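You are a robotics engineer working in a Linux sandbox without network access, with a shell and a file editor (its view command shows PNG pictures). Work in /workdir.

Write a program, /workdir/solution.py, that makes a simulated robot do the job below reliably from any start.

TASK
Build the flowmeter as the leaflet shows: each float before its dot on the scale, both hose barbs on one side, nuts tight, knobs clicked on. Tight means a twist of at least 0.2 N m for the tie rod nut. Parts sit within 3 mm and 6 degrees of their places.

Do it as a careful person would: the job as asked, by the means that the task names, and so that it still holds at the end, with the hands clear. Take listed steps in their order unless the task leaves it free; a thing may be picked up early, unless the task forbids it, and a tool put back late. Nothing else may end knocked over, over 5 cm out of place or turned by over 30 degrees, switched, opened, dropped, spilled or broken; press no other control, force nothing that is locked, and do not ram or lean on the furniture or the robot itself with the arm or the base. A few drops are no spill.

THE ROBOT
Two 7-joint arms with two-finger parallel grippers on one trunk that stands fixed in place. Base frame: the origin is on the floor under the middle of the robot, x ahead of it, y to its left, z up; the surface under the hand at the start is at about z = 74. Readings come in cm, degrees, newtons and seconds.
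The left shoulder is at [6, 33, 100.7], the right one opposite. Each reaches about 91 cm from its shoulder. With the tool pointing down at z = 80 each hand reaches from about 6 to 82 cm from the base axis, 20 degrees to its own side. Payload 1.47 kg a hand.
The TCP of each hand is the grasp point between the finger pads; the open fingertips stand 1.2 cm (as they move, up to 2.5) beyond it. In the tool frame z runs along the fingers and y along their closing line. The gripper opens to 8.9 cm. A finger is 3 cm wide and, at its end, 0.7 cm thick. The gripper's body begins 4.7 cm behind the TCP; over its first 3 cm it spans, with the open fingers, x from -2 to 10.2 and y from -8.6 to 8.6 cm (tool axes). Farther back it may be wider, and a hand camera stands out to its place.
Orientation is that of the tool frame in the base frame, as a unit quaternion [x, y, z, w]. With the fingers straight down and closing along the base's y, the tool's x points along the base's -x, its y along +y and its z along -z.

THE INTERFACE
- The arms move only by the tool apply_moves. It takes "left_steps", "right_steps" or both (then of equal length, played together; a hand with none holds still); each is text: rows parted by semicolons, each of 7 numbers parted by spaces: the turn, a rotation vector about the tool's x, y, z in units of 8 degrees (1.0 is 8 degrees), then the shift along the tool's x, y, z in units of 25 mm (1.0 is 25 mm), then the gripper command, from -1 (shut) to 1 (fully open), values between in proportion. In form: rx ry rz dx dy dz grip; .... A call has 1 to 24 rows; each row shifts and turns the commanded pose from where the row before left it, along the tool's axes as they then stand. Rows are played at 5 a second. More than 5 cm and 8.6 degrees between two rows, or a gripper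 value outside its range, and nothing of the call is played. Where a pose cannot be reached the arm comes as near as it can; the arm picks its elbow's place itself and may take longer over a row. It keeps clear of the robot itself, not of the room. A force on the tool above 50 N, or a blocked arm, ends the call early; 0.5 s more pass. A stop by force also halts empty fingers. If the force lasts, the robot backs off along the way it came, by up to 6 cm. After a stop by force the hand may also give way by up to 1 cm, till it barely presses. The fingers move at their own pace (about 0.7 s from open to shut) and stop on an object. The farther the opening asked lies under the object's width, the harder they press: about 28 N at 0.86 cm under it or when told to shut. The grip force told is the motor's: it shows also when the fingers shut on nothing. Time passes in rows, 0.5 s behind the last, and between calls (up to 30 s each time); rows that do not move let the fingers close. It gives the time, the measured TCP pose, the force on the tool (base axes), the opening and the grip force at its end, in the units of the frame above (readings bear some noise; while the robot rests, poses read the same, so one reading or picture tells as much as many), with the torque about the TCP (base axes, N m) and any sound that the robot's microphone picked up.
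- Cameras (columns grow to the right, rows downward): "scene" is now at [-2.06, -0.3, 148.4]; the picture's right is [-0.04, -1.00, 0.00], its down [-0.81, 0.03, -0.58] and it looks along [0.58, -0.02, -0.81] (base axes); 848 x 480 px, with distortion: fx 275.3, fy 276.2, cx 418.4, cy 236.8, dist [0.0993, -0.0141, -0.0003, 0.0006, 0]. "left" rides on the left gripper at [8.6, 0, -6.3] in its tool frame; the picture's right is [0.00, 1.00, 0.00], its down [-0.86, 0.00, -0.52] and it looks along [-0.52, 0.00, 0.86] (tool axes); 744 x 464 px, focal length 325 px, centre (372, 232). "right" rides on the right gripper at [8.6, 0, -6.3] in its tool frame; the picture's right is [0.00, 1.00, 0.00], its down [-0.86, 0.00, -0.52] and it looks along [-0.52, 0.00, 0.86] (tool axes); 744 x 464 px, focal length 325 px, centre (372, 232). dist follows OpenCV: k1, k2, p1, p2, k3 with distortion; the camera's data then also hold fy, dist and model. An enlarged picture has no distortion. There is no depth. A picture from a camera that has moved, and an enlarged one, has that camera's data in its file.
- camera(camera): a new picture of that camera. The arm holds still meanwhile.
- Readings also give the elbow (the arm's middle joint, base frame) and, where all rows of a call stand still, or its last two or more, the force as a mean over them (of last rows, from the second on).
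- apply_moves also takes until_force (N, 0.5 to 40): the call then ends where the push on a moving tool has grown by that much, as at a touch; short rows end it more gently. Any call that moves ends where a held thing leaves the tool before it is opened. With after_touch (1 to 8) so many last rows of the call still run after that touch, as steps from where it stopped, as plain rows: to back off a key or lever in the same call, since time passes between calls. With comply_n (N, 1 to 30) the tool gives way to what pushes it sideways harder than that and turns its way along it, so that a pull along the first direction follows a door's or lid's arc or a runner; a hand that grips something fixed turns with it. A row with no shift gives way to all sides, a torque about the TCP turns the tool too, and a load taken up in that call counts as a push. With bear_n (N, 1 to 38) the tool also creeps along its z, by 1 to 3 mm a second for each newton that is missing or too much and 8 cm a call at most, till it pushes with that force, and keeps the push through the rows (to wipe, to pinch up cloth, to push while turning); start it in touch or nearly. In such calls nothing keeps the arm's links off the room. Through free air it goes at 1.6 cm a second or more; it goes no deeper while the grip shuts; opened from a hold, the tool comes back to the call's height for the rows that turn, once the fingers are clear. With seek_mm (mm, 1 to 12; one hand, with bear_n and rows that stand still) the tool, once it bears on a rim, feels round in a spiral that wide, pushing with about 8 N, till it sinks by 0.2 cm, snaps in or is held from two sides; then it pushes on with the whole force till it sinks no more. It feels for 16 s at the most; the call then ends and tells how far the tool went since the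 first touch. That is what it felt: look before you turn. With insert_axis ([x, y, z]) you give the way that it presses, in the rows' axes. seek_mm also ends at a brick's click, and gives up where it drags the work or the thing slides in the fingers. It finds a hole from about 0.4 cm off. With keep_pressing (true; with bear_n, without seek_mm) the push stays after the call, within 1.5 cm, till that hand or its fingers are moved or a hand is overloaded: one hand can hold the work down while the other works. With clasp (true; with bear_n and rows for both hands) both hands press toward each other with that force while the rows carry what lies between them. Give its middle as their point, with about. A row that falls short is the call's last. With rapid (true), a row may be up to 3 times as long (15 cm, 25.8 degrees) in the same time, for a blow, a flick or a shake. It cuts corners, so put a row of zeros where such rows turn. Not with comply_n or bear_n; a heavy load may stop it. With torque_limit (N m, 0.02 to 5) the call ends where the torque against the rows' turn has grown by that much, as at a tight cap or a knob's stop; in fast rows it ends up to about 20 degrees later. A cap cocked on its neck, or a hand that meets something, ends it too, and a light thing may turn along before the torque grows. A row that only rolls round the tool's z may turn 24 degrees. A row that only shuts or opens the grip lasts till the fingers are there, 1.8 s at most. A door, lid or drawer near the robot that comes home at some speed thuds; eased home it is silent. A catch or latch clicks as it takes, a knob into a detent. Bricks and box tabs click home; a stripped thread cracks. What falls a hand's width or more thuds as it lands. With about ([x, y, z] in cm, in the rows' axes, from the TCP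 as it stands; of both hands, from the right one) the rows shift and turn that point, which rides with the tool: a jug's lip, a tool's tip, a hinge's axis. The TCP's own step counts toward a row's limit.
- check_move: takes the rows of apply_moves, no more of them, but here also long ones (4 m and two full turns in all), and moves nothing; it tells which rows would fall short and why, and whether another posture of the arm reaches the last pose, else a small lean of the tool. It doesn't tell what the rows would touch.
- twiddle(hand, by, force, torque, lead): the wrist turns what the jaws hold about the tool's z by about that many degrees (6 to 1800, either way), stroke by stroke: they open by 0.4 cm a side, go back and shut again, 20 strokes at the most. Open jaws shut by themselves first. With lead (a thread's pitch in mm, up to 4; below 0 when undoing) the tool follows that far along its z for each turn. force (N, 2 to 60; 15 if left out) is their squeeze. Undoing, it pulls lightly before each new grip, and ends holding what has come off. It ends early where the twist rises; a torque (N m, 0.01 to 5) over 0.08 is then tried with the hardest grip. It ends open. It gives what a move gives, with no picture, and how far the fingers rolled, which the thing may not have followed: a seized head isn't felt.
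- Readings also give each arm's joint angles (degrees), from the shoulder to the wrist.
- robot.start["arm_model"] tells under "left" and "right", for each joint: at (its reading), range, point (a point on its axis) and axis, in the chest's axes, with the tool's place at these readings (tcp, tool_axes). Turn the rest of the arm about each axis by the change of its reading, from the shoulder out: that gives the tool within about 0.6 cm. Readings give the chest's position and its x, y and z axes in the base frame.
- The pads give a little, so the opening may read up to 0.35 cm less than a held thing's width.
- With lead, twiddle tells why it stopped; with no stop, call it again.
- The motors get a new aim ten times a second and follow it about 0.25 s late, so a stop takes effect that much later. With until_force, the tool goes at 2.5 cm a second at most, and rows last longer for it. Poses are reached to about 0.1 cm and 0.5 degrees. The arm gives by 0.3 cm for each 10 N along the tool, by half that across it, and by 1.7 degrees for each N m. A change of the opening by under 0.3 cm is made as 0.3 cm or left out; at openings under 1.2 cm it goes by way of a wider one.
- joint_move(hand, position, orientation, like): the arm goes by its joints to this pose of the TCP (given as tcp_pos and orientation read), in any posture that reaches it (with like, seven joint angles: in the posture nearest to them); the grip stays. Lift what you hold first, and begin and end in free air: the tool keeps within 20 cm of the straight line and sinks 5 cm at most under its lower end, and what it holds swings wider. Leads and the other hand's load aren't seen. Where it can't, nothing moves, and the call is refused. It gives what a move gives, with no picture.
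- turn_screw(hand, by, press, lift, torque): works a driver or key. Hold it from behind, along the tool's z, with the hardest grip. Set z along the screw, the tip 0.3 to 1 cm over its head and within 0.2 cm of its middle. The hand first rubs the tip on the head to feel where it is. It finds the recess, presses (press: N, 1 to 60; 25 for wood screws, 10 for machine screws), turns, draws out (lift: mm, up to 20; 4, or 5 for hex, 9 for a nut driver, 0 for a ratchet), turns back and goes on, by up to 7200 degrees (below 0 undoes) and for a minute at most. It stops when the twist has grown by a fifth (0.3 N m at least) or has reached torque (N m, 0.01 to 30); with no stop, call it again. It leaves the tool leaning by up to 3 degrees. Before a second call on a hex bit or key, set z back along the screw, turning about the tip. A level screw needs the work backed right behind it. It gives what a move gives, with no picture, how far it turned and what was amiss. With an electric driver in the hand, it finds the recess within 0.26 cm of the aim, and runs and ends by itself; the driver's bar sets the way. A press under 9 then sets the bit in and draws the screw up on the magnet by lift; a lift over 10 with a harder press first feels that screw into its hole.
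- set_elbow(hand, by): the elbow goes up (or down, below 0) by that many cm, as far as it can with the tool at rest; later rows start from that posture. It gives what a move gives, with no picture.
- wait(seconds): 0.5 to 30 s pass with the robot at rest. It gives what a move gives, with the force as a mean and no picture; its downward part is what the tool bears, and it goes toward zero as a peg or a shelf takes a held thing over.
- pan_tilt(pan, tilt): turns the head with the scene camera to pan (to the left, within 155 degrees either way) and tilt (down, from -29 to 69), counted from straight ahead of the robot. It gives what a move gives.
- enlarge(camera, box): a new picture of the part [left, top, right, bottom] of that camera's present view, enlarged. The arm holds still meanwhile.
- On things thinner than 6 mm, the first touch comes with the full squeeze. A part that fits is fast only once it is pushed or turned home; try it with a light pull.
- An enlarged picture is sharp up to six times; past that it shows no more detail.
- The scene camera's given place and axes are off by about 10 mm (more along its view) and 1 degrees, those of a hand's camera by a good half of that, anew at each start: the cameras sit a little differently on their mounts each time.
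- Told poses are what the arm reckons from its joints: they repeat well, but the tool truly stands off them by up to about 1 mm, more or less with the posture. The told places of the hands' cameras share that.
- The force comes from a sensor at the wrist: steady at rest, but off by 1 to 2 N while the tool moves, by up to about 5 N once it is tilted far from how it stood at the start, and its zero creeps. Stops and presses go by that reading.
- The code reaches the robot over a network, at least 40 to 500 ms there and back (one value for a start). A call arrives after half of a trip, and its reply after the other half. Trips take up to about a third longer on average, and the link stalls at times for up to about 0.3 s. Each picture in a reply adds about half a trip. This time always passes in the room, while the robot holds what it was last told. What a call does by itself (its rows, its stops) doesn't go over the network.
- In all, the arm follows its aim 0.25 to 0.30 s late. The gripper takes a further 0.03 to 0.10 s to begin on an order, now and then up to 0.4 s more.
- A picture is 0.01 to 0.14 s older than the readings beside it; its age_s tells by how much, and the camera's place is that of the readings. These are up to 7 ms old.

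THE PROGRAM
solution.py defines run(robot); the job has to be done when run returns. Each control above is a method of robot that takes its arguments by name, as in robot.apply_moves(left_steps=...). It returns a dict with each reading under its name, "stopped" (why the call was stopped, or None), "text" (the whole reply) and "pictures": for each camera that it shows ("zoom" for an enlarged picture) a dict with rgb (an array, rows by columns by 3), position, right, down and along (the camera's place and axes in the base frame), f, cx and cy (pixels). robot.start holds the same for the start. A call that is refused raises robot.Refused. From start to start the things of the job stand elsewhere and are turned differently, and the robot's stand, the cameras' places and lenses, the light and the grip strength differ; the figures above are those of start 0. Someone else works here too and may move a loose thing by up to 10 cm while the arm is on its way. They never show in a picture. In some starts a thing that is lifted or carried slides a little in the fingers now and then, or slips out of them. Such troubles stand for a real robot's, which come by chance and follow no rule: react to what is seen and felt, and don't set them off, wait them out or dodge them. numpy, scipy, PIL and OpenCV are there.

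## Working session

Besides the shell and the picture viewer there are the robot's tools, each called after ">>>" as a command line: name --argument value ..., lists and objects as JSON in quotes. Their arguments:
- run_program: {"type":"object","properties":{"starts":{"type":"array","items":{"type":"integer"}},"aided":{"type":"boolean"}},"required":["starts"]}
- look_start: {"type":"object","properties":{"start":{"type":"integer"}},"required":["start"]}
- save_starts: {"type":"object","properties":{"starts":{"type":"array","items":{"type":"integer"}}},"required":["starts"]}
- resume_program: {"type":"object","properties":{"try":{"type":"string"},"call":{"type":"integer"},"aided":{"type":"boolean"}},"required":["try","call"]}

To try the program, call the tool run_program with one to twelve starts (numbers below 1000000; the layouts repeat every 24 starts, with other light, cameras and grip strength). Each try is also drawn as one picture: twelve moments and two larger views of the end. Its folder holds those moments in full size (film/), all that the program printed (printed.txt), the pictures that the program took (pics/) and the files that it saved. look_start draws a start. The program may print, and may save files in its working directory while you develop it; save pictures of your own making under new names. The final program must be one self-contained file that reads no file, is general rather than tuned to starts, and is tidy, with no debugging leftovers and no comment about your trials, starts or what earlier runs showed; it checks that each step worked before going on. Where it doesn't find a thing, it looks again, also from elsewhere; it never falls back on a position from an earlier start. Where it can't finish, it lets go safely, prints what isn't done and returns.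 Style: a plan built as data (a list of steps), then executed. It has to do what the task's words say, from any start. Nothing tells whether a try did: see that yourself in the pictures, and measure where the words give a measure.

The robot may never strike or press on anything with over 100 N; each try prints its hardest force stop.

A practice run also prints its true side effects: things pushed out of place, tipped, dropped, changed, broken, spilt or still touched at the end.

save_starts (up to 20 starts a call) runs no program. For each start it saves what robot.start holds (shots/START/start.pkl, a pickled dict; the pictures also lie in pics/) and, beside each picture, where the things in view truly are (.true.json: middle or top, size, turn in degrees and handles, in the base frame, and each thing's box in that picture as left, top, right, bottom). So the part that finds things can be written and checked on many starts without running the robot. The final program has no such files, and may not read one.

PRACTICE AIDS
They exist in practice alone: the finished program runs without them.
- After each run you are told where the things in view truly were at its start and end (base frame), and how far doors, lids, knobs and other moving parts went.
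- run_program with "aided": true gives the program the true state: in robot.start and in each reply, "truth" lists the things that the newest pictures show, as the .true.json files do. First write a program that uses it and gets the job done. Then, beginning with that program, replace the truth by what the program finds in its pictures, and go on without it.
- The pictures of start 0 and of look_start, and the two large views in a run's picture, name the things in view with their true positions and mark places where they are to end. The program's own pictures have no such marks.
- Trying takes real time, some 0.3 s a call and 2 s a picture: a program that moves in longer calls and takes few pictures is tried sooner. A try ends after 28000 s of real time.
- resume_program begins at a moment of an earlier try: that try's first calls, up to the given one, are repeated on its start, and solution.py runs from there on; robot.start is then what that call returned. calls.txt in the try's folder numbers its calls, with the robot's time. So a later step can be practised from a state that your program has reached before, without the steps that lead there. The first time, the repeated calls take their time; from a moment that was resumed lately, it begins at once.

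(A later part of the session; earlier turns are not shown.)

```bash
cd /workdir; f(){ grep -v 'tumbled\|stops so far\|locate\|trued\|refit\|route' runs/033_start$1/log.txt | sed -n "/== $2/,/RESULT $2/p" | cut -c1-165 ; }; echo 24; f 24 'tube guard' | awk '/trace/{l=$0; next} {if(l)print l; l=""; print}' | head -60
```

```text
24
== tube guard  call 11  t 26 cpu 10
   [13 32s] plan right tube guard cost 1.1 lean 0/0 pick [ 47.24 -27.52  85.61] hdg -61/98 hold [-1.1  -0.   11.02] to [56.07 -1.95 87.22]
   [16 39s] grip tube guard 0.4 26.0 [-0.9  0.2  0.2]
!! [17 42s] DROP tube guard share 0.55 at [44.88 -8.04  2.19] in base [-3.32  9.25  2.19]
!! [19 48s] tube guard: the held thing left the tool
   [27 74s] trace tube guard sup 0.64/515 [ 47.68 -10.43  76.51] (73, 71) TRUTH [([47.6, -10.5, 76.6], 73)]
   [27 74s] drag tube guard right 0.0 [ 44.42 -10.92  78.3 ] rot [ 90.  155.9  -0. ] [ 44.42 -16.52  78.3 ] rot [ 90.  155.9  -0. ]
!! [31 107s] tube guard: there was no way to take the tube guard as it lay
   [39 134s] trace tube guard sup 0.76/512 [ 47.1  -13.96  75.89] (68, 98) TRUTH [([47.0, -14.1, 76.1], 69)]
   [39 134s] drag tube guard left 0.0 [ 43.28 -14.73  77.35] rot [-42.8 159.8   5.6] [ 48.13 -11.93  77.35] rot [-42.8 159.8   5.6]
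!! [47 184s] tube guard: there was no way to take the tube guard as it lay
   [60 233s] trace tube guard sup 0.73/452 [ 48.88 -12.79  76.43] (63, 99) TRUTH [([48.8, -12.8, 76.5], 64)]
   [60 233s] drag tube guard left 0.0 [ 47.08 -12.43  78.7 ] rot [148.4 -85.7  19.5] [44.28 -7.58 78.7 ] rot [148.4 -85.7  19.5]
!! [67 282s] tube guard: there was no way to take the tube guard as it lay
   [81 334s] trace tube guard sup 0.76/450 [47.48 -9.02 76.03] (68, 98) TRUTH [([47.3, -9.1, 76.3], 67)]
   [81 334s] drag tube guard right 0.0 [45.99 -9.22 78.44] rot [-127.3  127.3    0. ] [ 45.99 -14.82  78.44] rot [-127.3  127.3    0. ]
!! [85 371s] tube guard: there was no way to take the tube guard as it lay
   [95 410s] trace tube guard sup 0.80/368 [ 47.8  -14.21  75.85] (69, 98) TRUTH [([47.6, -14.3, 76.2], 68)]
   [95 410s] drag tube guard left 0.0 [ 43.01 -15.1   76.72] rot [-151.2  -40.5  -62.6] [ 47.86 -12.3   76.72] rot [-151.2  -40.5  -62.6]
!! [102 462s] tube guard: there was no way to take the tube guard as it lay
   [118 561s] trace tube guard sup 0.70/637 [ 51.43 -11.84  78.29] (27, 99) TRUTH [([51.2, -11.7, 78.8], 27)]
   [118 561s] drag tube guard right 0.0 [52.76 -7.7  85.44] rot [ 42.8 159.8  -5.6] [47.91 -4.9  85.44] rot [ 42.8 159.8  -5.6]
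!! [121 601s] tube guard: there was no way to take the tube guard as it lay
   [130 634s] trace tube guard sup 0.71/460 [ 46.04 -13.07  75.94] (71, 89) TRUTH [([45.9, -13.1, 76.0], 71)]
   [130 634s] drag tube guard left 0.0 [ 42.14 -13.23  77.7 ] rot [ 21.6 163.7  -2.8] [ 44.94 -18.08  77.7 ] rot [ 21.6 163.7  -2.8]
!! [137 684s] tube guard: there was no way to take the tube guard as it lay
   [148 728s] trace tube guard sup 0.89/347 [ 53.28 -27.59  79.76] (0, 113) TRUTH [([48.5, -17.0, 76.1], 69)]
   [149 749s] plan right tube guard cost 6.3 lean 0/0 pick [ 52.18 -25.14  85.49] hdg -67/-82 hold [ 2.7   0.   11.02] to [55.84 -0.37 87.22]
   [153 756s] grip tube guard 0.4 25.9 [0.4 0.5 0. ]
   [162 776s]   square [-1.22 -0.55 -0.24] [0.1 0.5 0.1]
   [166 787s]   square [ 1.11 -0.62  1.37] [0.3 0.3 0.6]
   [167 788s]   hangs [0.08 0.   0.19] rot [ 0.  -0.5  0. ]
   [170 798s]   lead-in [ 0.14  0.02 -0.52] 1.0 [-0.2 -1.1  0. ] [-0.2   0.03 -0.01]
   [172 803s]   felt [-0.04  0.16 -0.05] [-0.4  0.   0.8]
   [177 810s] verify tube guard sup 0.50/244 [-0.01 -0.02 -0.  ] rot [-0.1 -0.1 -0. ]
   [177 810s] wide tube guard sup 0.50/244 [-0.01 -0.02 -0.  ] rot [-0.1 -0.1 -0. ]
   [180 816s] verify tube guard sup 0.50/274 [-0.03 -0.11  0.13] rot [-0.1  0.2 -0. ]
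   [180 816s] wide tube guard sup 0.68/295 [ 0.11 -0.35  0.69] rot [ 0.4 -0.3 -0.1]
   [183 821s] verify tube guard sup 0.57/270 [ 0.08 -0.05  0.04] rot [-0.   0.1  0. ]
   [183 821s] wide tube guard sup 0.57/270 [ 0.08 -0.05  0.04] rot [-0.   0.1  0. ]
!! [183 821s] RESULT tube guard True
```

```bash
cd /workdir; ls; wc -l src/*.py; cat src/06*.py
```

```text
build.py
dev
mont.py
old
pics
runs
shots
solution.py
src
start0
tmp
   272 src/01_geometry.py
   179 src/02_parts.py
   299 src/03_fitting.py
   560 src/04_finding.py
    69 src/05_kinematics.py
   663 src/06_planning.py
   172 src/07_arm.py
   227 src/08_cell.py
   543 src/09_skills.py
    66 src/10_plan.py
  3050 total


# ---------------------------------------------------------------- planning

SPINS = np.array([turn(Z, angle) for angle in range(0, 360, 15)])
LOOK_HEIGHT, ROD_LOOK_HEIGHT = 4.5, 7.0
SIDESTEPS = np.vstack([[0, 0]] + [circle(radius, 0, 100)[0][:, :2] for radius in (3, 6, 10, 15)])
LEDGES = np.array([0, 0.6, 1.2, 1.55])  # heights of the low edges that a fallen part may lie against
DRAGS = circle(2.8, 0, 100)[0]
BRINK = 1.8  # how far inside the rim the middle of a plate lies that is to be scooped up
SPREAD = 7.0  # the opening with which the fingertips slide and turn a plate
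SQUARE = grid(*[spaced(-5.4, 5.4, 1.8)] * 2, [0])  # points under a lying plate
SLIDE_UNITS = np.array([1, 1, 1 / 7])  # what a cm along x or y and a degree count in a plate's way
TRUNK = Box((-30, 20), (-52, 52), (0, 73.3))  # the part of the robot that carries the arms' columns
PAD_EDGE = np.vstack([grid(spaced(-1.57, 1.57, 0.3), [0], [0]), grid((-1.57, 1.57), [0], spaced(-3, 0, 0.3))])


@dataclass
class Goal:
    """A part is to be let go in one of these poses. It comes from above. The other fields are as for a Seat."""
    poses: np.ndarray
    level: float = TABLE
    rim: float = np.inf
    lean: float = 65.0
    firm: bool = True
    push: float = 3.0
    entry: float = 0.4  # how far it goes down after it meets what takes it
    slack: float = 1.0  # how much higher it may come to rest
    seat: Seat = None

    @property
    def hover(self):
        return self.entry + 2.2


@dataclass
class Transfer:
    """One hand takes a thing at the pose pick, carries it in the pose hold, and lets it go at the pose place."""
    cost: float
    arm: "Arm"
    thing: Thing
    hold: np.ndarray
    pick: np.ndarray
    place: np.ndarray
    goal: Goal


@dataclass
class Course:
    """A tow of the base: the rod's x, the bearing and the length. Things in the way must first leave the ground."""
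    rod: float
    bearing: float
    length: float
    arm: "Arm"
    grip: np.ndarray
    in_the_way: list
    ground: np.ndarray


@dataclass
class Stroke:
    """Fingertips bear on a thing in the pose start, and drag it through the motions."""
    arm: "Arm"
    start: np.ndarray
    opening: float
    motions: list


def slant(plate):
    """How far a plate's face is from upright."""
    return abs(angle_between(plate.pose[:3, 1], Z) - 90)


def lies_flat(thing):
    return thing.kind in PLATES and carry(thing.pose, thing.kind.shape.corners)[:, 2].max() < TABLE + 1


def spot_of(plate):
    """The place on the table under a lying plate's middle, as a level pose whose x points to the plate's top."""
    return flat(*plate.middle[:2], TABLE, heading_of(plate.pose[:3, 2]))


def place_of(spot, near=(0, 0, 0)):
    """A spot's x, y and heading, this within half a turn of that of the place near."""
    return np.append(spot[:2, 3], near[2] + wrap(heading_of(spot[:3, 0]) - near[2]))


def spots_at(places):
    return flats(np.insert(places[:, :2], 2, TABLE, axis=1), places[:, 2])


def laid(plate, spot):
    """The pose of a lying plate on that spot."""
    face_up = turn(Y, 90) @ turn(Z, 90 * np.sign(plate.pose[2, 1]))
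    return spot @ shift(z=plate.kind.width / 2) @ face_up @ frame(-plate.kind.shape.middle)


def scoop(plate, pick):
    """The opening, and two poses, that bring the fingers round the top of a fallen plate.

    On its further way to the pose pick the lower finger raises the plate, if that lies too flat to be held.
    """
    normal, top = pick[:3, 1] * np.sign(pick[2, 1]), plate.pose[:3, 2]
    raised = unit(top - normal * (top @ normal))
    steep = np.tan(np.radians(angle_between(raised, top)))
    under = frame(plate.kind.shape.high[2] * (top - raised) + 1.5 * steep * normal) @ pick
    return plate.kind.opening + 2.2 * steep, [frame(3.5 * raised) @ under, under]


def touching(point, height, pitches=(0, 15, -15, 30, -30)):
    """Poses of the fingertips that point down at that place."""
    return np.concatenate([shift(*point, height) @ SPINS @ turn(Y, 180 + pitch) for pitch in pitches])


def spun(kind, pose):
    """The poses that are the same to a part and leave the fingers' closing line level."""
    poses = pose @ SPINS if kind.round else pose[None]
    return poses[np.abs(poses[:, 2, 1]) < max(0.2, np.abs(poses[:, 2, 1]).min() + 0.01)]


def seat_goal(seat, base):
    entry = seat.mouth - seat.place[2] - seat.drop
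    return Goal(spun(seat.kind, base @ shift(*seat.place) @ shift(z=seat.drop)), base[2, 3] + seat.level, seat.rim,
                seat.lean, seat.firm, seat.push, entry, np.clip(0.45 * entry, 0.3, 0.45), seat)


def lean_of(poses):
    return np.degrees(np.arccos(np.clip(-poses[..., 2, 2], -1, 1)))


def alike(poses, pose, angle):
    """Which of the poses are near that pose and turned from it by less than the angle."""
    return ((np.linalg.norm(poses[:, :3, 3] - pose[:3, 3], axis=1) < 9)
            & (np.linalg.norm(rotation_vector(inverse(pose) @ poses), axis=1) < angle))


class Space:
    """The room that things, the table and the robot's trunk leave to an arm."""

    def __init__(self, bench, arms, without=()):
        self.bench, self.arms, self.things = bench, arms, bench.cloud(without)
        column, feet = cylinder(10, 62, 108).surface(2.5), [arm.chain.shoulder * (1, 1, 0) for arm in arms]
        neck = cylinder(4, 62, 150).surface(2.5) + np.mean(feet, axis=0) - 10 * X
        self.cloud = np.vstack([self.things, neck] + [column + foot for foot in feet])

    def gap(self, shape, pose, above=-np.inf, within=3.0):
        """How near a shape comes to anything that is higher than above."""
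        points = self.cloud[(np.linalg.norm(self.cloud - carry(pose, shape.middle), axis=1) < shape.radius + within)
                            & (self.cloud[:, 2] > above)]
        points = (points - pose[:3, 3]) @ pose[:3, :3]
        points = points[np.all((points > shape.low - within) & (points < shape.high + within), axis=1)]
        to_table = carry(pose, shape.corners)[:, 2].min() - TABLE if above < TABLE - 1 else within
        return min(shape.distance(points).min(initial=within), to_table)

    def arm_gap(self, chain, posture):
        """How near the forearm and the wrist come to things, to the other arm's column or to the table."""
        joints = chain.forward(posture[None])[1][0]
        centres = joints[4] + spaced(0, 1, 0.2)[:, None] * (joints[3] - joints[4])
        to_things = np.linalg.norm(self.things[::5, None] - centres, axis=2).min(initial=20)
        other, = (arm.chain.shoulder for arm in self.arms if arm.chain is not chain)
        to_column = np.linalg.norm((centres - other)[:, :2], axis=1).min()
        return min(to_things - 9, to_column - 21, centres[:, 2].min() - TABLE - 7)

    def at_work(self, pose, opening):
        """The hand's least gap where it comes straight down to work. The fingers may come close to what is below."""
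        tips = carry(pose, fingers(opening).corners)[:, 2].min()
        return min(self.gap(fingers(opening), pose, above=tips - 0.05), self.gap(BODY, pose) - 0.6)

    def under_way(self, pose, opening, load):
        """The least gap of the hand and of what it holds."""
        shapes = [(fingers(opening), pose), (BODY, pose)] + ([(load.kind.shape, pose @ load.pose)] if load else [])
        return min(self.gap(shape, at) for shape, at in shapes)

    def lets_scoop(self, plate, chain, posture, pick):
        """Whether the fingers can get round the top of a fallen plate. Beyond the rim they may go below the table."""
        opening, poses = scoop(plate, pick)
        postures, strain = chain.solve(poses, posture)
        jaws = fingers(round(opening, 1))
        points = carry(poses[1], np.vstack([jaws.cloud, BODY.corners]))
        return (np.isfinite(strain).all() and postures[:, 3].max() < 162 and TRUNK.distance(points).min() > 1.5
                and ((points[:, 2] > TABLE + 0.1) | (self.bench.inland(points) < -0.6)).all()
                and all(self.gap(jaws, pose, TABLE) > 0.05 and self.gap(BODY, pose, TABLE) > 2
                        for pose in (*poses, between(poses[1], pick, 0.5))))

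    def sight(self, eye, focus):
        """A cost for things near a line of sight, and for a line that is nearly level."""
        ray, offsets = unit(eye - focus), self.things - focus
        along = offsets @ ray
        amid = (along > 2.2) & (along < np.linalg.norm(eye - focus))
        miss = np.linalg.norm(offsets[amid] - along[amid, None] * ray, axis=1).min(initial=2.0)
        return (2 - miss) ** 2 + (max(0, angle_between(ray, Z) - 65) / 12) ** 2


@dataclass
class Site:
    """Where a hand is to work: its opening, from how much higher it looks first, at what, and an easy lean."""
    opening: float
    raised: float
    focus: np.ndarray
    easy_lean: float
    least_gap: float = 0.05
    plate: Thing = None  # the fallen plate that is to be taken there

    @classmethod
    def of_thing(cls, thing):
        return cls(thing.kind.release, LOOK_HEIGHT, carry(thing.pose, np.mean(thing.kind.zone) * Z), 35,
                   plate=thing if thing.fallen and thing.kind in PLATES else None)

    @classmethod
    def of_goal(cls, goal, kind):
        return cls(kind.release, goal.hover, goal.poses[0, :3, 3] + goal.entry * Z, 22)

    def rate(self, arm, poses, shunned):
        """Postures for these poses of the hand, and their costs. Poses near shunned ones cost more."""
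        postures, costs = np.zeros((len(poses), 7)), np.full(len(poses), np.inf)
        near = np.linalg.norm(carry(poses, [-WRIST * Z])[:, 0] - arm.chain.shoulder, axis=1) < FULL_STRETCH + 8
        if near.any():
            above, high = arm.chain.solve(shift(z=self.raised) @ poses[near])
            postures[near], low = arm.chain.solve(poses[near], above)
            costs[near] = (low + high) / 2
        costs += (lean_of(poses) / self.easy_lean) ** 2 + 0.15 * (lean_of(poses) > 3)
        costs += np.minimum(25 * np.abs(poses[:, 2, 1]), 6)
        costs += 0.002 * np.abs(postures[:, 6] - arm.posture[6]) + 0.6 * ~alike(poses, arm.aim, 5)
        return postures, costs + 2.0 * sum(alike(poses, pose, 35) for pose in shunned)

    def cheapest(self, space, arm, poses, postures, costs, bound):
        """The best of these poses once the hand's room and view are counted, as (cost, pose)."""
        best = (bound, None)
        for index in np.argsort(costs):
            if costs[index] >= best[0]:
                break
            gap, eye = space.at_work(poses[index], self.opening), (poses[index] @ MOUNT)[:3, 3] + self.raised * Z
            if gap < self.least_gap:
                continue
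            cost = costs[index] + 2.5 * max(0, 1.2 - gap) ** 2 + space.sight(eye, self.focus)
            if cost < best[0] and space.arm_gap(arm.chain, postures[index]) > 1.5 and (
                    not self.plate or space.lets_scoop(self.plate, arm.chain, postures[index], poses[index])):
                best = (cost, poses[index])
        return best


def best_hold(kind, pitch, aside, limits):
    """The hold with that pitch that gets the most of a part between the pads, aside of their middle, and that length.

    Each limit (the part's pose, level, rim) keeps the pads above that level within rim of the part's axis.
    """
    pitched = turn(Y, 180 + pitch)
    tips = grid(spaced(-1.6, 1.6, 0.08), [0], spaced(kind.zone[0] - 0.8, kind.zone[1] + 0.6, 0.05))
    edges = tips[:, None] + carry(pitched, PAD_EDGE)
    free = np.ones(len(tips), bool)
    for pose, level, rim in limits:
        free &= ((edges @ pose[2, :3] + pose[2, 3] > level + 0.17) | (np.abs(edges[..., 0]) > rim)).all(1)
    axis = (grid([0], [0], spaced(*kind.zone, 0.05)) - tips[:, None]) @ pitched[:3, :3]
    covered = (np.abs(axis[..., 0]) < 1.35) & (axis[..., 2] < -0.1) & (axis[..., 2] > -3.6)
    lengths = 0.05 * covered.sum(1) * free
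    middles = (axis * covered[..., None]).sum(1) / np.maximum(covered.sum(1), 1)[:, None]
    astray = (0.2 + abs(aside)) * np.abs(middles[:, 0] - aside)
    best = np.argmax(np.minimum(lengths, 1) + 0.3 * lengths - astray + 0.05 * middles[:, 2] - 2 * (lengths < 0.3))
    return inverse(frame(tips[best]) @ pitched @ shift(z=-fingertip(kind.width))), lengths[best]


def grips(thing, goal, floor=TABLE, aside=0):
    """The ways to hold a thing for a goal, each as (cost, hold, the hand's poses at the start, those at the goal)."""
    kind, starts = thing.kind, spun(thing.kind, thing.pose)
    if kind in PLATES:
        raising = -np.sign(thing.pose[2, 1]) * np.unique(np.maximum(slant(thing) - np.array([45, 60]), 0))
        starts = np.array([thing.pose @ turn(X, roll) for roll in (raising if thing.fallen else (0, -4.5, 4.5))])
    for flip, pitch in grid((0,) if kind.round else (0, 180), np.arange(-180, 180, 7.5)):
        facing = turn(Z, flip) @ turn(Y, 180 + pitch)
        begin, end = starts[lean_of(starts @ facing) < 65], goal.poses[lean_of(goal.poses @ facing) < goal.lean]
        if not len(begin) or not len(end):
            continue
        hold, length = best_hold(kind, pitch, aside, [(begin[0] @ turn(Z, flip), floor, np.inf),
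                                                      (end[0] @ turn(Z, flip), goal.level, goal.rim)])
        for offset in kind.offsets if length > 0.28 else ():
            held = hold @ turn(Z, flip) @ shift(-offset)
            if BODY.distance(carry(held, kind.shape.cloud)).min() > 0.5:
                cost = 2 * max(0, 1 - length) + 0.1 * abs(offset)
                yield cost, held, begin @ inverse(held), end @ inverse(held)


def plan_route(space, arm, goal, opening):
    """Legs, each a list of poses, that take the hand from where it is to the goal: up, across and down."""
    def gap(pose):
        return space.under_way(pose, opening, arm.load)

    def climb(pose, posture, height):
        """A pose at that height that is reached in a straight line, and its posture."""
        rise, need = max(0.0, height - pose[2, 3]), np.clip(gap(pose) - 0.35, 0.05, 1.2) if gap(pose) > 0.1 else -np.inf
        vias = np.array([shift(*offset, rise) @ pose for offset in SIDESTEPS])
        postures, strain = arm.chain.solve(vias, posture)
        for index in np.argsort(strain + np.linalg.norm(SIDESTEPS, axis=1) / 2)[:min(12, np.isfinite(strain).sum())]:
            shares = spaced(0, 1, 1.5 / (apart(pose, vias[index])[0] + 1e-3))[1:]
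            if gap(vias[index]) > 2 and all(gap(between(pose, vias[index], share)) > need for share in shares):
                return vias[index], postures[index]
        return None

    end, strain = arm.chain.solve(goal)
    if np.isinf(strain[0]):
        raise Setback("a pose is out of reach")
< truncated lines 325-456 >
...rm, poses, *site.rate(arm, poses, self.shunned), np.inf)[1]
        return None

    def lookout(self, arm, point, suits=None):
        """A pose of the hand for a close look at a point. suits tells which directions from it to the eye will do."""
        poses = np.concatenate([frame(point + height * Z) @ SPINS @ turn(Y, 180 + pitch) @ shift(z=-2.5)
                                for pitch, height in grid((-30, -15, 0, 15, 30), (2.5, 6))])
        if suits:
            poses = poses[suits(unit((poses @ MOUNT)[:, :3, 3] - point))]
        site = Site(arm.opening, 0.0, point, 35, 0.8)
        _, pose = site.cheapest(self.space(), arm, poses, *site.rate(arm, poses, self.shunned + [arm.aim]), np.inf)
        if pose is None:
            raise Setback("there is no room for a close look")
        return pose

    # -- dragging what cannot be taken

    def stroke(self, thing, tips, opening, motions, costs=0.0):
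        """The best way to drag a thing through motions with the fingertips in one of the poses tips, or None."""
        space, poses = self.space(thing), tips @ shift(z=-fingertip(opening))
        space.cloud = np.vstack([space.cloud] + [carry(inverse(motion), space.cloud) for motion in motions])
        site, options = Site(opening, LOOK_HEIGHT, tips[0, :3, 3], 11), []
        for arm in self.arms:
            postures, total = site.rate(arm, poses, self.shunned)
            later = postures
            for motion in motions:
                later, strain = arm.chain.solve(motion @ poses, later)
                total += strain / len(motions)
            options.append((*site.cheapest(space, arm, poses, postures, total + costs, 30.0), arm))
        _, pose, arm = min(options, key=lambda option: option[0])
        return None if pose is None else Stroke(arm, pose, opening, motions)

    def dragging(self, thing):
        """A stroke of the shut fingertips that drags a thing away from what hems it in, or else jogs it. Or None."""
        space, cloud, shape = self.space(thing), carry(thing.pose, thing.kind.shape.cloud), thing.kind.shape

        def merit(way):
            room = sum(space.gap(shape, frame(share * way) @ thing.pose, cloud[:, 2].min() + 0.2)
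                       for share in (0.1, 0.2, 0.4, 0.7, 1))
            inland = self.bench.inland(thing.middle + way)
            return room + min(8, inland - way @ way / 4) / 2 + 5 * min(0, inland - shape.radius - 1)

        def pull(way):
            if thing.kind.round:
                spots, radius = thing.middle + np.outer((0, 0.4, 0.9), unit(way)), shape.high[0] + 0.1
            elif thing.kind is BLOCK:
                spots, radius = carry(thing.pose, grid((-6.3, 6.3), [0], [1.2])), 1.2
            else:
                downhill = unit(thing.pose[:3, 1] * (1, 1, 0)) * np.copysign(1, thing.pose[2, 1])
                face = thing.middle + np.outer((3.3, 1.5, 0), downhill)
                top = thing.middle - downhill * 5.3 * np.sin(np.radians(slant(thing)))
                top = top + np.outer((0, -3.5, 3.5), np.cross(downhill, Z))
                spots, radius = [*face[:3 * (slant(thing) > 38)], *top[:3 * (slant(thing) < 50)]], 1.0
            under = cKDTree(cloud[:, :2]).query_ball_point(np.array(spots)[:, :2], radius)
            tips = np.concatenate([touching(spot[:2], cloud[rows, 2].max(), range(-45, 46, 15))
                                   for spot, rows in zip(spots, under) if rows])
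            return self.stroke(thing, tips, 0.0, [frame(way / 2), frame(way)], 2 * np.abs(tips[:, :3, 1] @ unit(way)))

        ways = sorted(DRAGS * (1 if thing.kind.round else 2), key=merit, reverse=True)
        return next(filter(None, (pull(share * way) for share in (1, 0.35) for way in ways[:4])), None)

    def rolling(self, block):
        """A stroke that tips the block off its side, by the edge that is nearest to its bottom, or None."""
        way = -unit(block.pose[:3, 2] * (1, 1, 0))
        if self.space(block).gap(block.kind.shape, frame(3.3 * way) @ block.pose, TABLE + 0.2) < 0.1:
            return None
        edges = carry(block.pose, grid((-6.3, 6.3), [np.sign(block.pose[2, 1]) * block.kind.shape.high[1]], [0]))
        tips = np.concatenate([touching(edge[:2], edge[2], [0]) for edge in edges])
        tips[:, :3, 3] += np.outer(np.abs(way @ tips[:, :3, :2]) @ (1.57, 0.7) - 0.6, way)
        return self.stroke(block, tips, 0.0, [frame(1.5 * way), frame(3 * way)])

    def slide_tolls(self, plate, places):
        """What it costs a lying plate to pass over places, given as x, y and heading."""
        square = carry(spots_at(places), SQUARE)
        small = [thing for thing in self.bench.things if thing.kind.colour or thing.kind is BLOCK]
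        tolls = 1 + (np.maximum(7 - self.bench.inland(places), 0) / 3) ** 2
        for without, margin, toll in (([], 0.7, 2), (small, 0.5, 20), (small, 2.0, 0.4), (small, 4.0, 0.1)):
            tolls += toll * (Relief(self.bench.cloud([plate, *without]), margin).at(square) > TABLE + 0.1).sum(1)
        return tolls

    def brink(self, plate, goal):
        """The handiest spot at the rim from which a lying plate can be brought to a goal."""
        spots = np.array([edge @ shift(-BRINK) @ turn(Z, skew)
                          for edge in self.bench.free_edges() for skew in (0, -25, 25, -45, 45)])
        start, was = place_of(spot_of(plate)), plate.pose
        ways = np.array([place_of(spot, start) for spot in spots]) - start
        tolls = self.slide_tolls(plate, (start + np.concatenate(np.multiply.outer(spaced(0, 1, 0.1), ways))))
        tolls = tolls.reshape(-1, len(spots))
        costs = np.minimum(tolls, 5).mean(0) * np.linalg.norm(ways * SLIDE_UNITS, axis=1) + 4 * tolls[-1]
        costs[TRUNK.distance(carry(spots, 8 * X)[:, 0]) < 2.5] = np.inf
        for _ in range(60):
            best = np.argmin(costs)
            costs[np.linalg.norm((ways - ways[best]) * SLIDE_UNITS, axis=1) < 5] = np.inf
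            plate.pose = laid(plate, spots[best])
            transfer, plate.pose = self.transfer(plate, goal), was
            if transfer:
                return spots[best]
        raise Setback(f"there is no place to scoop up the {plate.kind.name}")

    def slide_way(self, plate, brink):
        """The spots over which a lying plate is best slid to the brink."""
        start = place_of(spot_of(plate))
        ends = np.array([start, place_of(brink, start)]) * SLIDE_UNITS
        nodes = grid(*(np.arange(low, high, 2 * CELL) for low, high in
                       zip(ends.min(0) - (18, 18, 6), ends.max(0) + (18, 18, 6))))
        nodes = nodes[self.bench.inland(nodes) > BRINK]
        return spots_at(cheapest_way(nodes, self.slide_tolls(plate, nodes / SLIDE_UNITS), *ends) / SLIDE_UNITS)

    def sliding(self, plate, way):
        """A stroke of the spread fingertips that takes a lying plate over the first part of its way, or None."""
        tips = touching(carry(way[0], -X)[:2], TABLE + plate.kind.width)
        pace = np.hypot(*np.multiply(apart(way[0], way[1]), SLIDE_UNITS[1:]))
        strokes = (self.stroke(plate, tips, SPREAD, [way[round(index)] @ inverse(way[0]) for index in
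                                                     spaced(0, 1, 0.2)[1:] * min(len(way) - 1, length / pace)])
                   for length in (11, 7, 4, 2))
        return next(filter(None, strokes), None)

    # -- halts on the table

    def halts(self, thing, stance, arms, keep_out=np.zeros((0, 3)), drop=0.0):
        """Goals on bare parts of the table where a thing may be put down, the handiest for these arms first."""
        bench, shape = self.bench, thing.kind.shape
        spots = GROUND[bench.bare & (bench.inland(GROUND) > 3)][::5]
        headings = range(0, 360 if stance == 90 or not thing.kind.round else 1, 30)
        poses = np.array([resting(thing.kind, stance, 0, 0, heading) for heading in headings])
        length = (shape.high - shape.middle) * (Z if thing.kind.round else X)
        spine = carry(poses, shape.middle + np.outer(spaced(-1, 1, 3 / length.sum()), length)) + spots[:, None, None]
        taken = cKDTree(np.vstack([bench.cloud([thing])[::3], keep_out])[:, :2])
        room = np.minimum(taken.query(spine[..., :2])[0] - shape.high[1], bench.inland(spine) - 2).min(-1)
        costs = 0.3 * np.maximum(0, 8 - room.max(1)) ** 1.5 + 0.02 * np.linalg.norm(spots - thing.middle, axis=1)
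        for arm in arms:
            costs += ((np.linalg.norm((spots - arm.chain.shoulder)[:, :2], axis=1) - 50) / 12) ** 2
        costs[room.max(1) < 2] = np.inf
        for _ in range(8):
            if np.isfinite(costs).any():
                best = np.argmin(costs)
                costs[np.linalg.norm(spots - spots[best], axis=1) < 6] = np.inf
                roomy = shift(*spots[best, :2], drop) @ poses[room[best] >= np.clip(room[best].max() - 1, 2, 4)]
                yield Goal(np.concatenate([spun(thing.kind, pose) for pose in roomy]), firm=not drop)

    def detour(self, thing, goal):
        """A transfer on the table after which a part can be brought to its goal, or None."""
        now, was = stance_of(thing.pose), thing.pose
        arms = [self.nearest_arm(point) for point in (thing.middle, goal.poses[0, :3, 3])]
        asides = next((asides for asides in ((0,), (-1, 1))
                       if self.transfer(thing, Goal(spun(thing.kind, was)), asides)), None)
        if thing.kind in PLATES or not asides:
            return None
        for stance in [now] if any(asides) else {0: [0], 90: [90, 0], 180: [90, 180]}[now]:
            drop = 0.7 * (stance != now and thing.kind in SMALL)
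            for halt in self.halts(thing, stance, arms, drop=drop):
                options, groups = [], min(6, len(halt.poses)) if stance == 90 or not thing.kind.round else 1
                for poses in np.array_split(halt.poses, groups):
                    if first := self.transfer(thing, replace(halt, poses=poses), asides):
                        thing.pose = shift(z=-drop) @ first.place @ first.hold
                        second = self.transfer(thing, goal)
                        thing.pose = was
                        if second or now == 180 or any(asides):
                            options.append((first.cost + (second.cost if second else 25), first))
                if options:
                    return min(options, key=lambda option: option[0])[1]
        return None

    def clearing(self, thing, toward, keep_out):
        """A transfer that takes a thing off the ground that is to be kept free, or None."""
        arms = [self.nearest_arm(point) for point in (thing.middle, toward)]
        transfers = (self.transfer(thing, halt) for halt in self.halts(thing, stance_of(thing.pose), arms, keep_out))
        return next(filter(None, transfers), None)

    # -- drawing the base within reach

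    def remoteness(self, poses):
        """For poses of the base: a cost for its rods, columns and slots being far from the arms that serve them."""
        def beyond(points, reach, source=None):
            away = [np.linalg.norm((carry(poses, points) - arm.chain.shoulder)[..., :2], axis=-1)
                    for arm in ([self.nearest_arm(source.middle)] if source else self.arms)]
            return (np.maximum(np.min(away, axis=0) - reach, 0) ** 2).sum(-1)

        return (beyond(grid(RODS, [0], [0]), 61.5) + beyond(grid(COLUMNS, [0], [0]), 72, self.bench.one(RACK))
                + beyond(grid([0], (-SLOT, SLOT), [0]), 64, self.bench.one(STAND)))

    def tow_series(self, base):
        """Series of one or two rows of TOWS that are worth their effort, the best first, with the things they sweep."""
        others = [thing for thing in self.bench.things if thing is not base and not thing.on]
        outlines = [1.5 * np.unique(np.round(carry(thing.pose, thing.kind.shape.cloud) * (1, 1, 0) / 1.5), axis=0)
                    for thing in others]
        points, firsts = np.vstack(outlines) + TABLE * Z, np.cumsum([0] + [len(outline) for outline in outlines[:-1]])
        tolls = np.array([5 if thing.kind.colour else 12 if thing.kind is BLOCK else 1e4 for thing in others])

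        def gaps(poses):
            return np.minimum.reduceat(FOOTPRINT.distance(carry(inverse(poses), points)), firsts, axis=-1)

        def onward(pose, swept):
            """For each tow from a pose: where the base ends, the things swept by then, and the cost of both."""
            poses = pose @ TOW_MOTIONS
            over_the_rim = self.bench.inland(carry(poses, FOOTPRINT.surface(30))).min(1) < 1.5
            hits = np.column_stack([gaps(poses) < margins, over_the_rim]).reshape(-1, len(TOW_LENGTHS), len(others) + 1)
            hits = np.logical_or.accumulate(hits, axis=1).reshape(len(poses), -1)
            swept = swept | hits[:, :-1]
            return poses, swept, self.remoteness(poses) + swept @ tolls + 1e4 * hits[:, -1]

        margins = np.minimum([10 if thing.kind is LEAFLET else 2.5 for thing in others], gaps(base.pose) - 0.5)
        series, efforts, worth = [], 3 + 0.1 * TOWS[:, 2], self.remoteness(base.pose) - 3
        for first, (pose, swept, cost) in enumerate(zip(*onward(base.pose, False))):
            if swept @ tolls + efforts[first] < worth and cost < 1e4:
                _, both, costs = onward(pose, swept)
                second = np.argmin(costs + efforts)
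                series += [(cost + efforts[first], [first], swept),
                           (costs[second] + efforts[first] + efforts[second], [first, second], both[second])]
        return [(TOWS[rows], [thing for thing, hit in zip(others, swept) if hit])
                for cost, rows, swept in sorted(series, key=lambda entry: entry[0]) if cost < worth]

    def course(self, base):
        """The next tow that brings the base nearer, or None if there is no need or no way."""
        space = self.space()
        for tows, swept in self.tow_series(base)[:20]:
            rod = Thing(ROD, base.pose @ shift(tows[0, 0]))
            way = carry(base.pose @ tow(*tows[0]), tows[0, 0] * X) - rod.pose[:3, 3]
            poses = np.concatenate([begin for _, _, begin, _ in grips(rod, Goal(spun(ROD, rod.pose), lean=50))])
            site, options = replace(Site.of_thing(rod), raised=ROD_LOOK_HEIGHT), []
            for arm in self.arms:
                postures, costs = site.rate(arm, poses, self.shunned)
                costs += site.rate(arm, shift(*way) @ poses, ())[1]
                options.append((*site.cheapest(space, arm, poses, postures, costs, 30.0), arm))
            _, grip, arm = min(options, key=lambda option: option[0])
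            if grip is not None:
                passed = [base.pose]
                for x, bearing, length in tows:
                    passed += [passed[-1] @ tow(x, bearing, part) for part in spaced(0, length, 2)]
                ground = carry(np.array(passed), FOOTPRINT.surface(2.0) * (1.1, 1.2, 0)).reshape(-1, 3)
                return Course(*tows[0], arm, grip, swept, ground)
        return None
```

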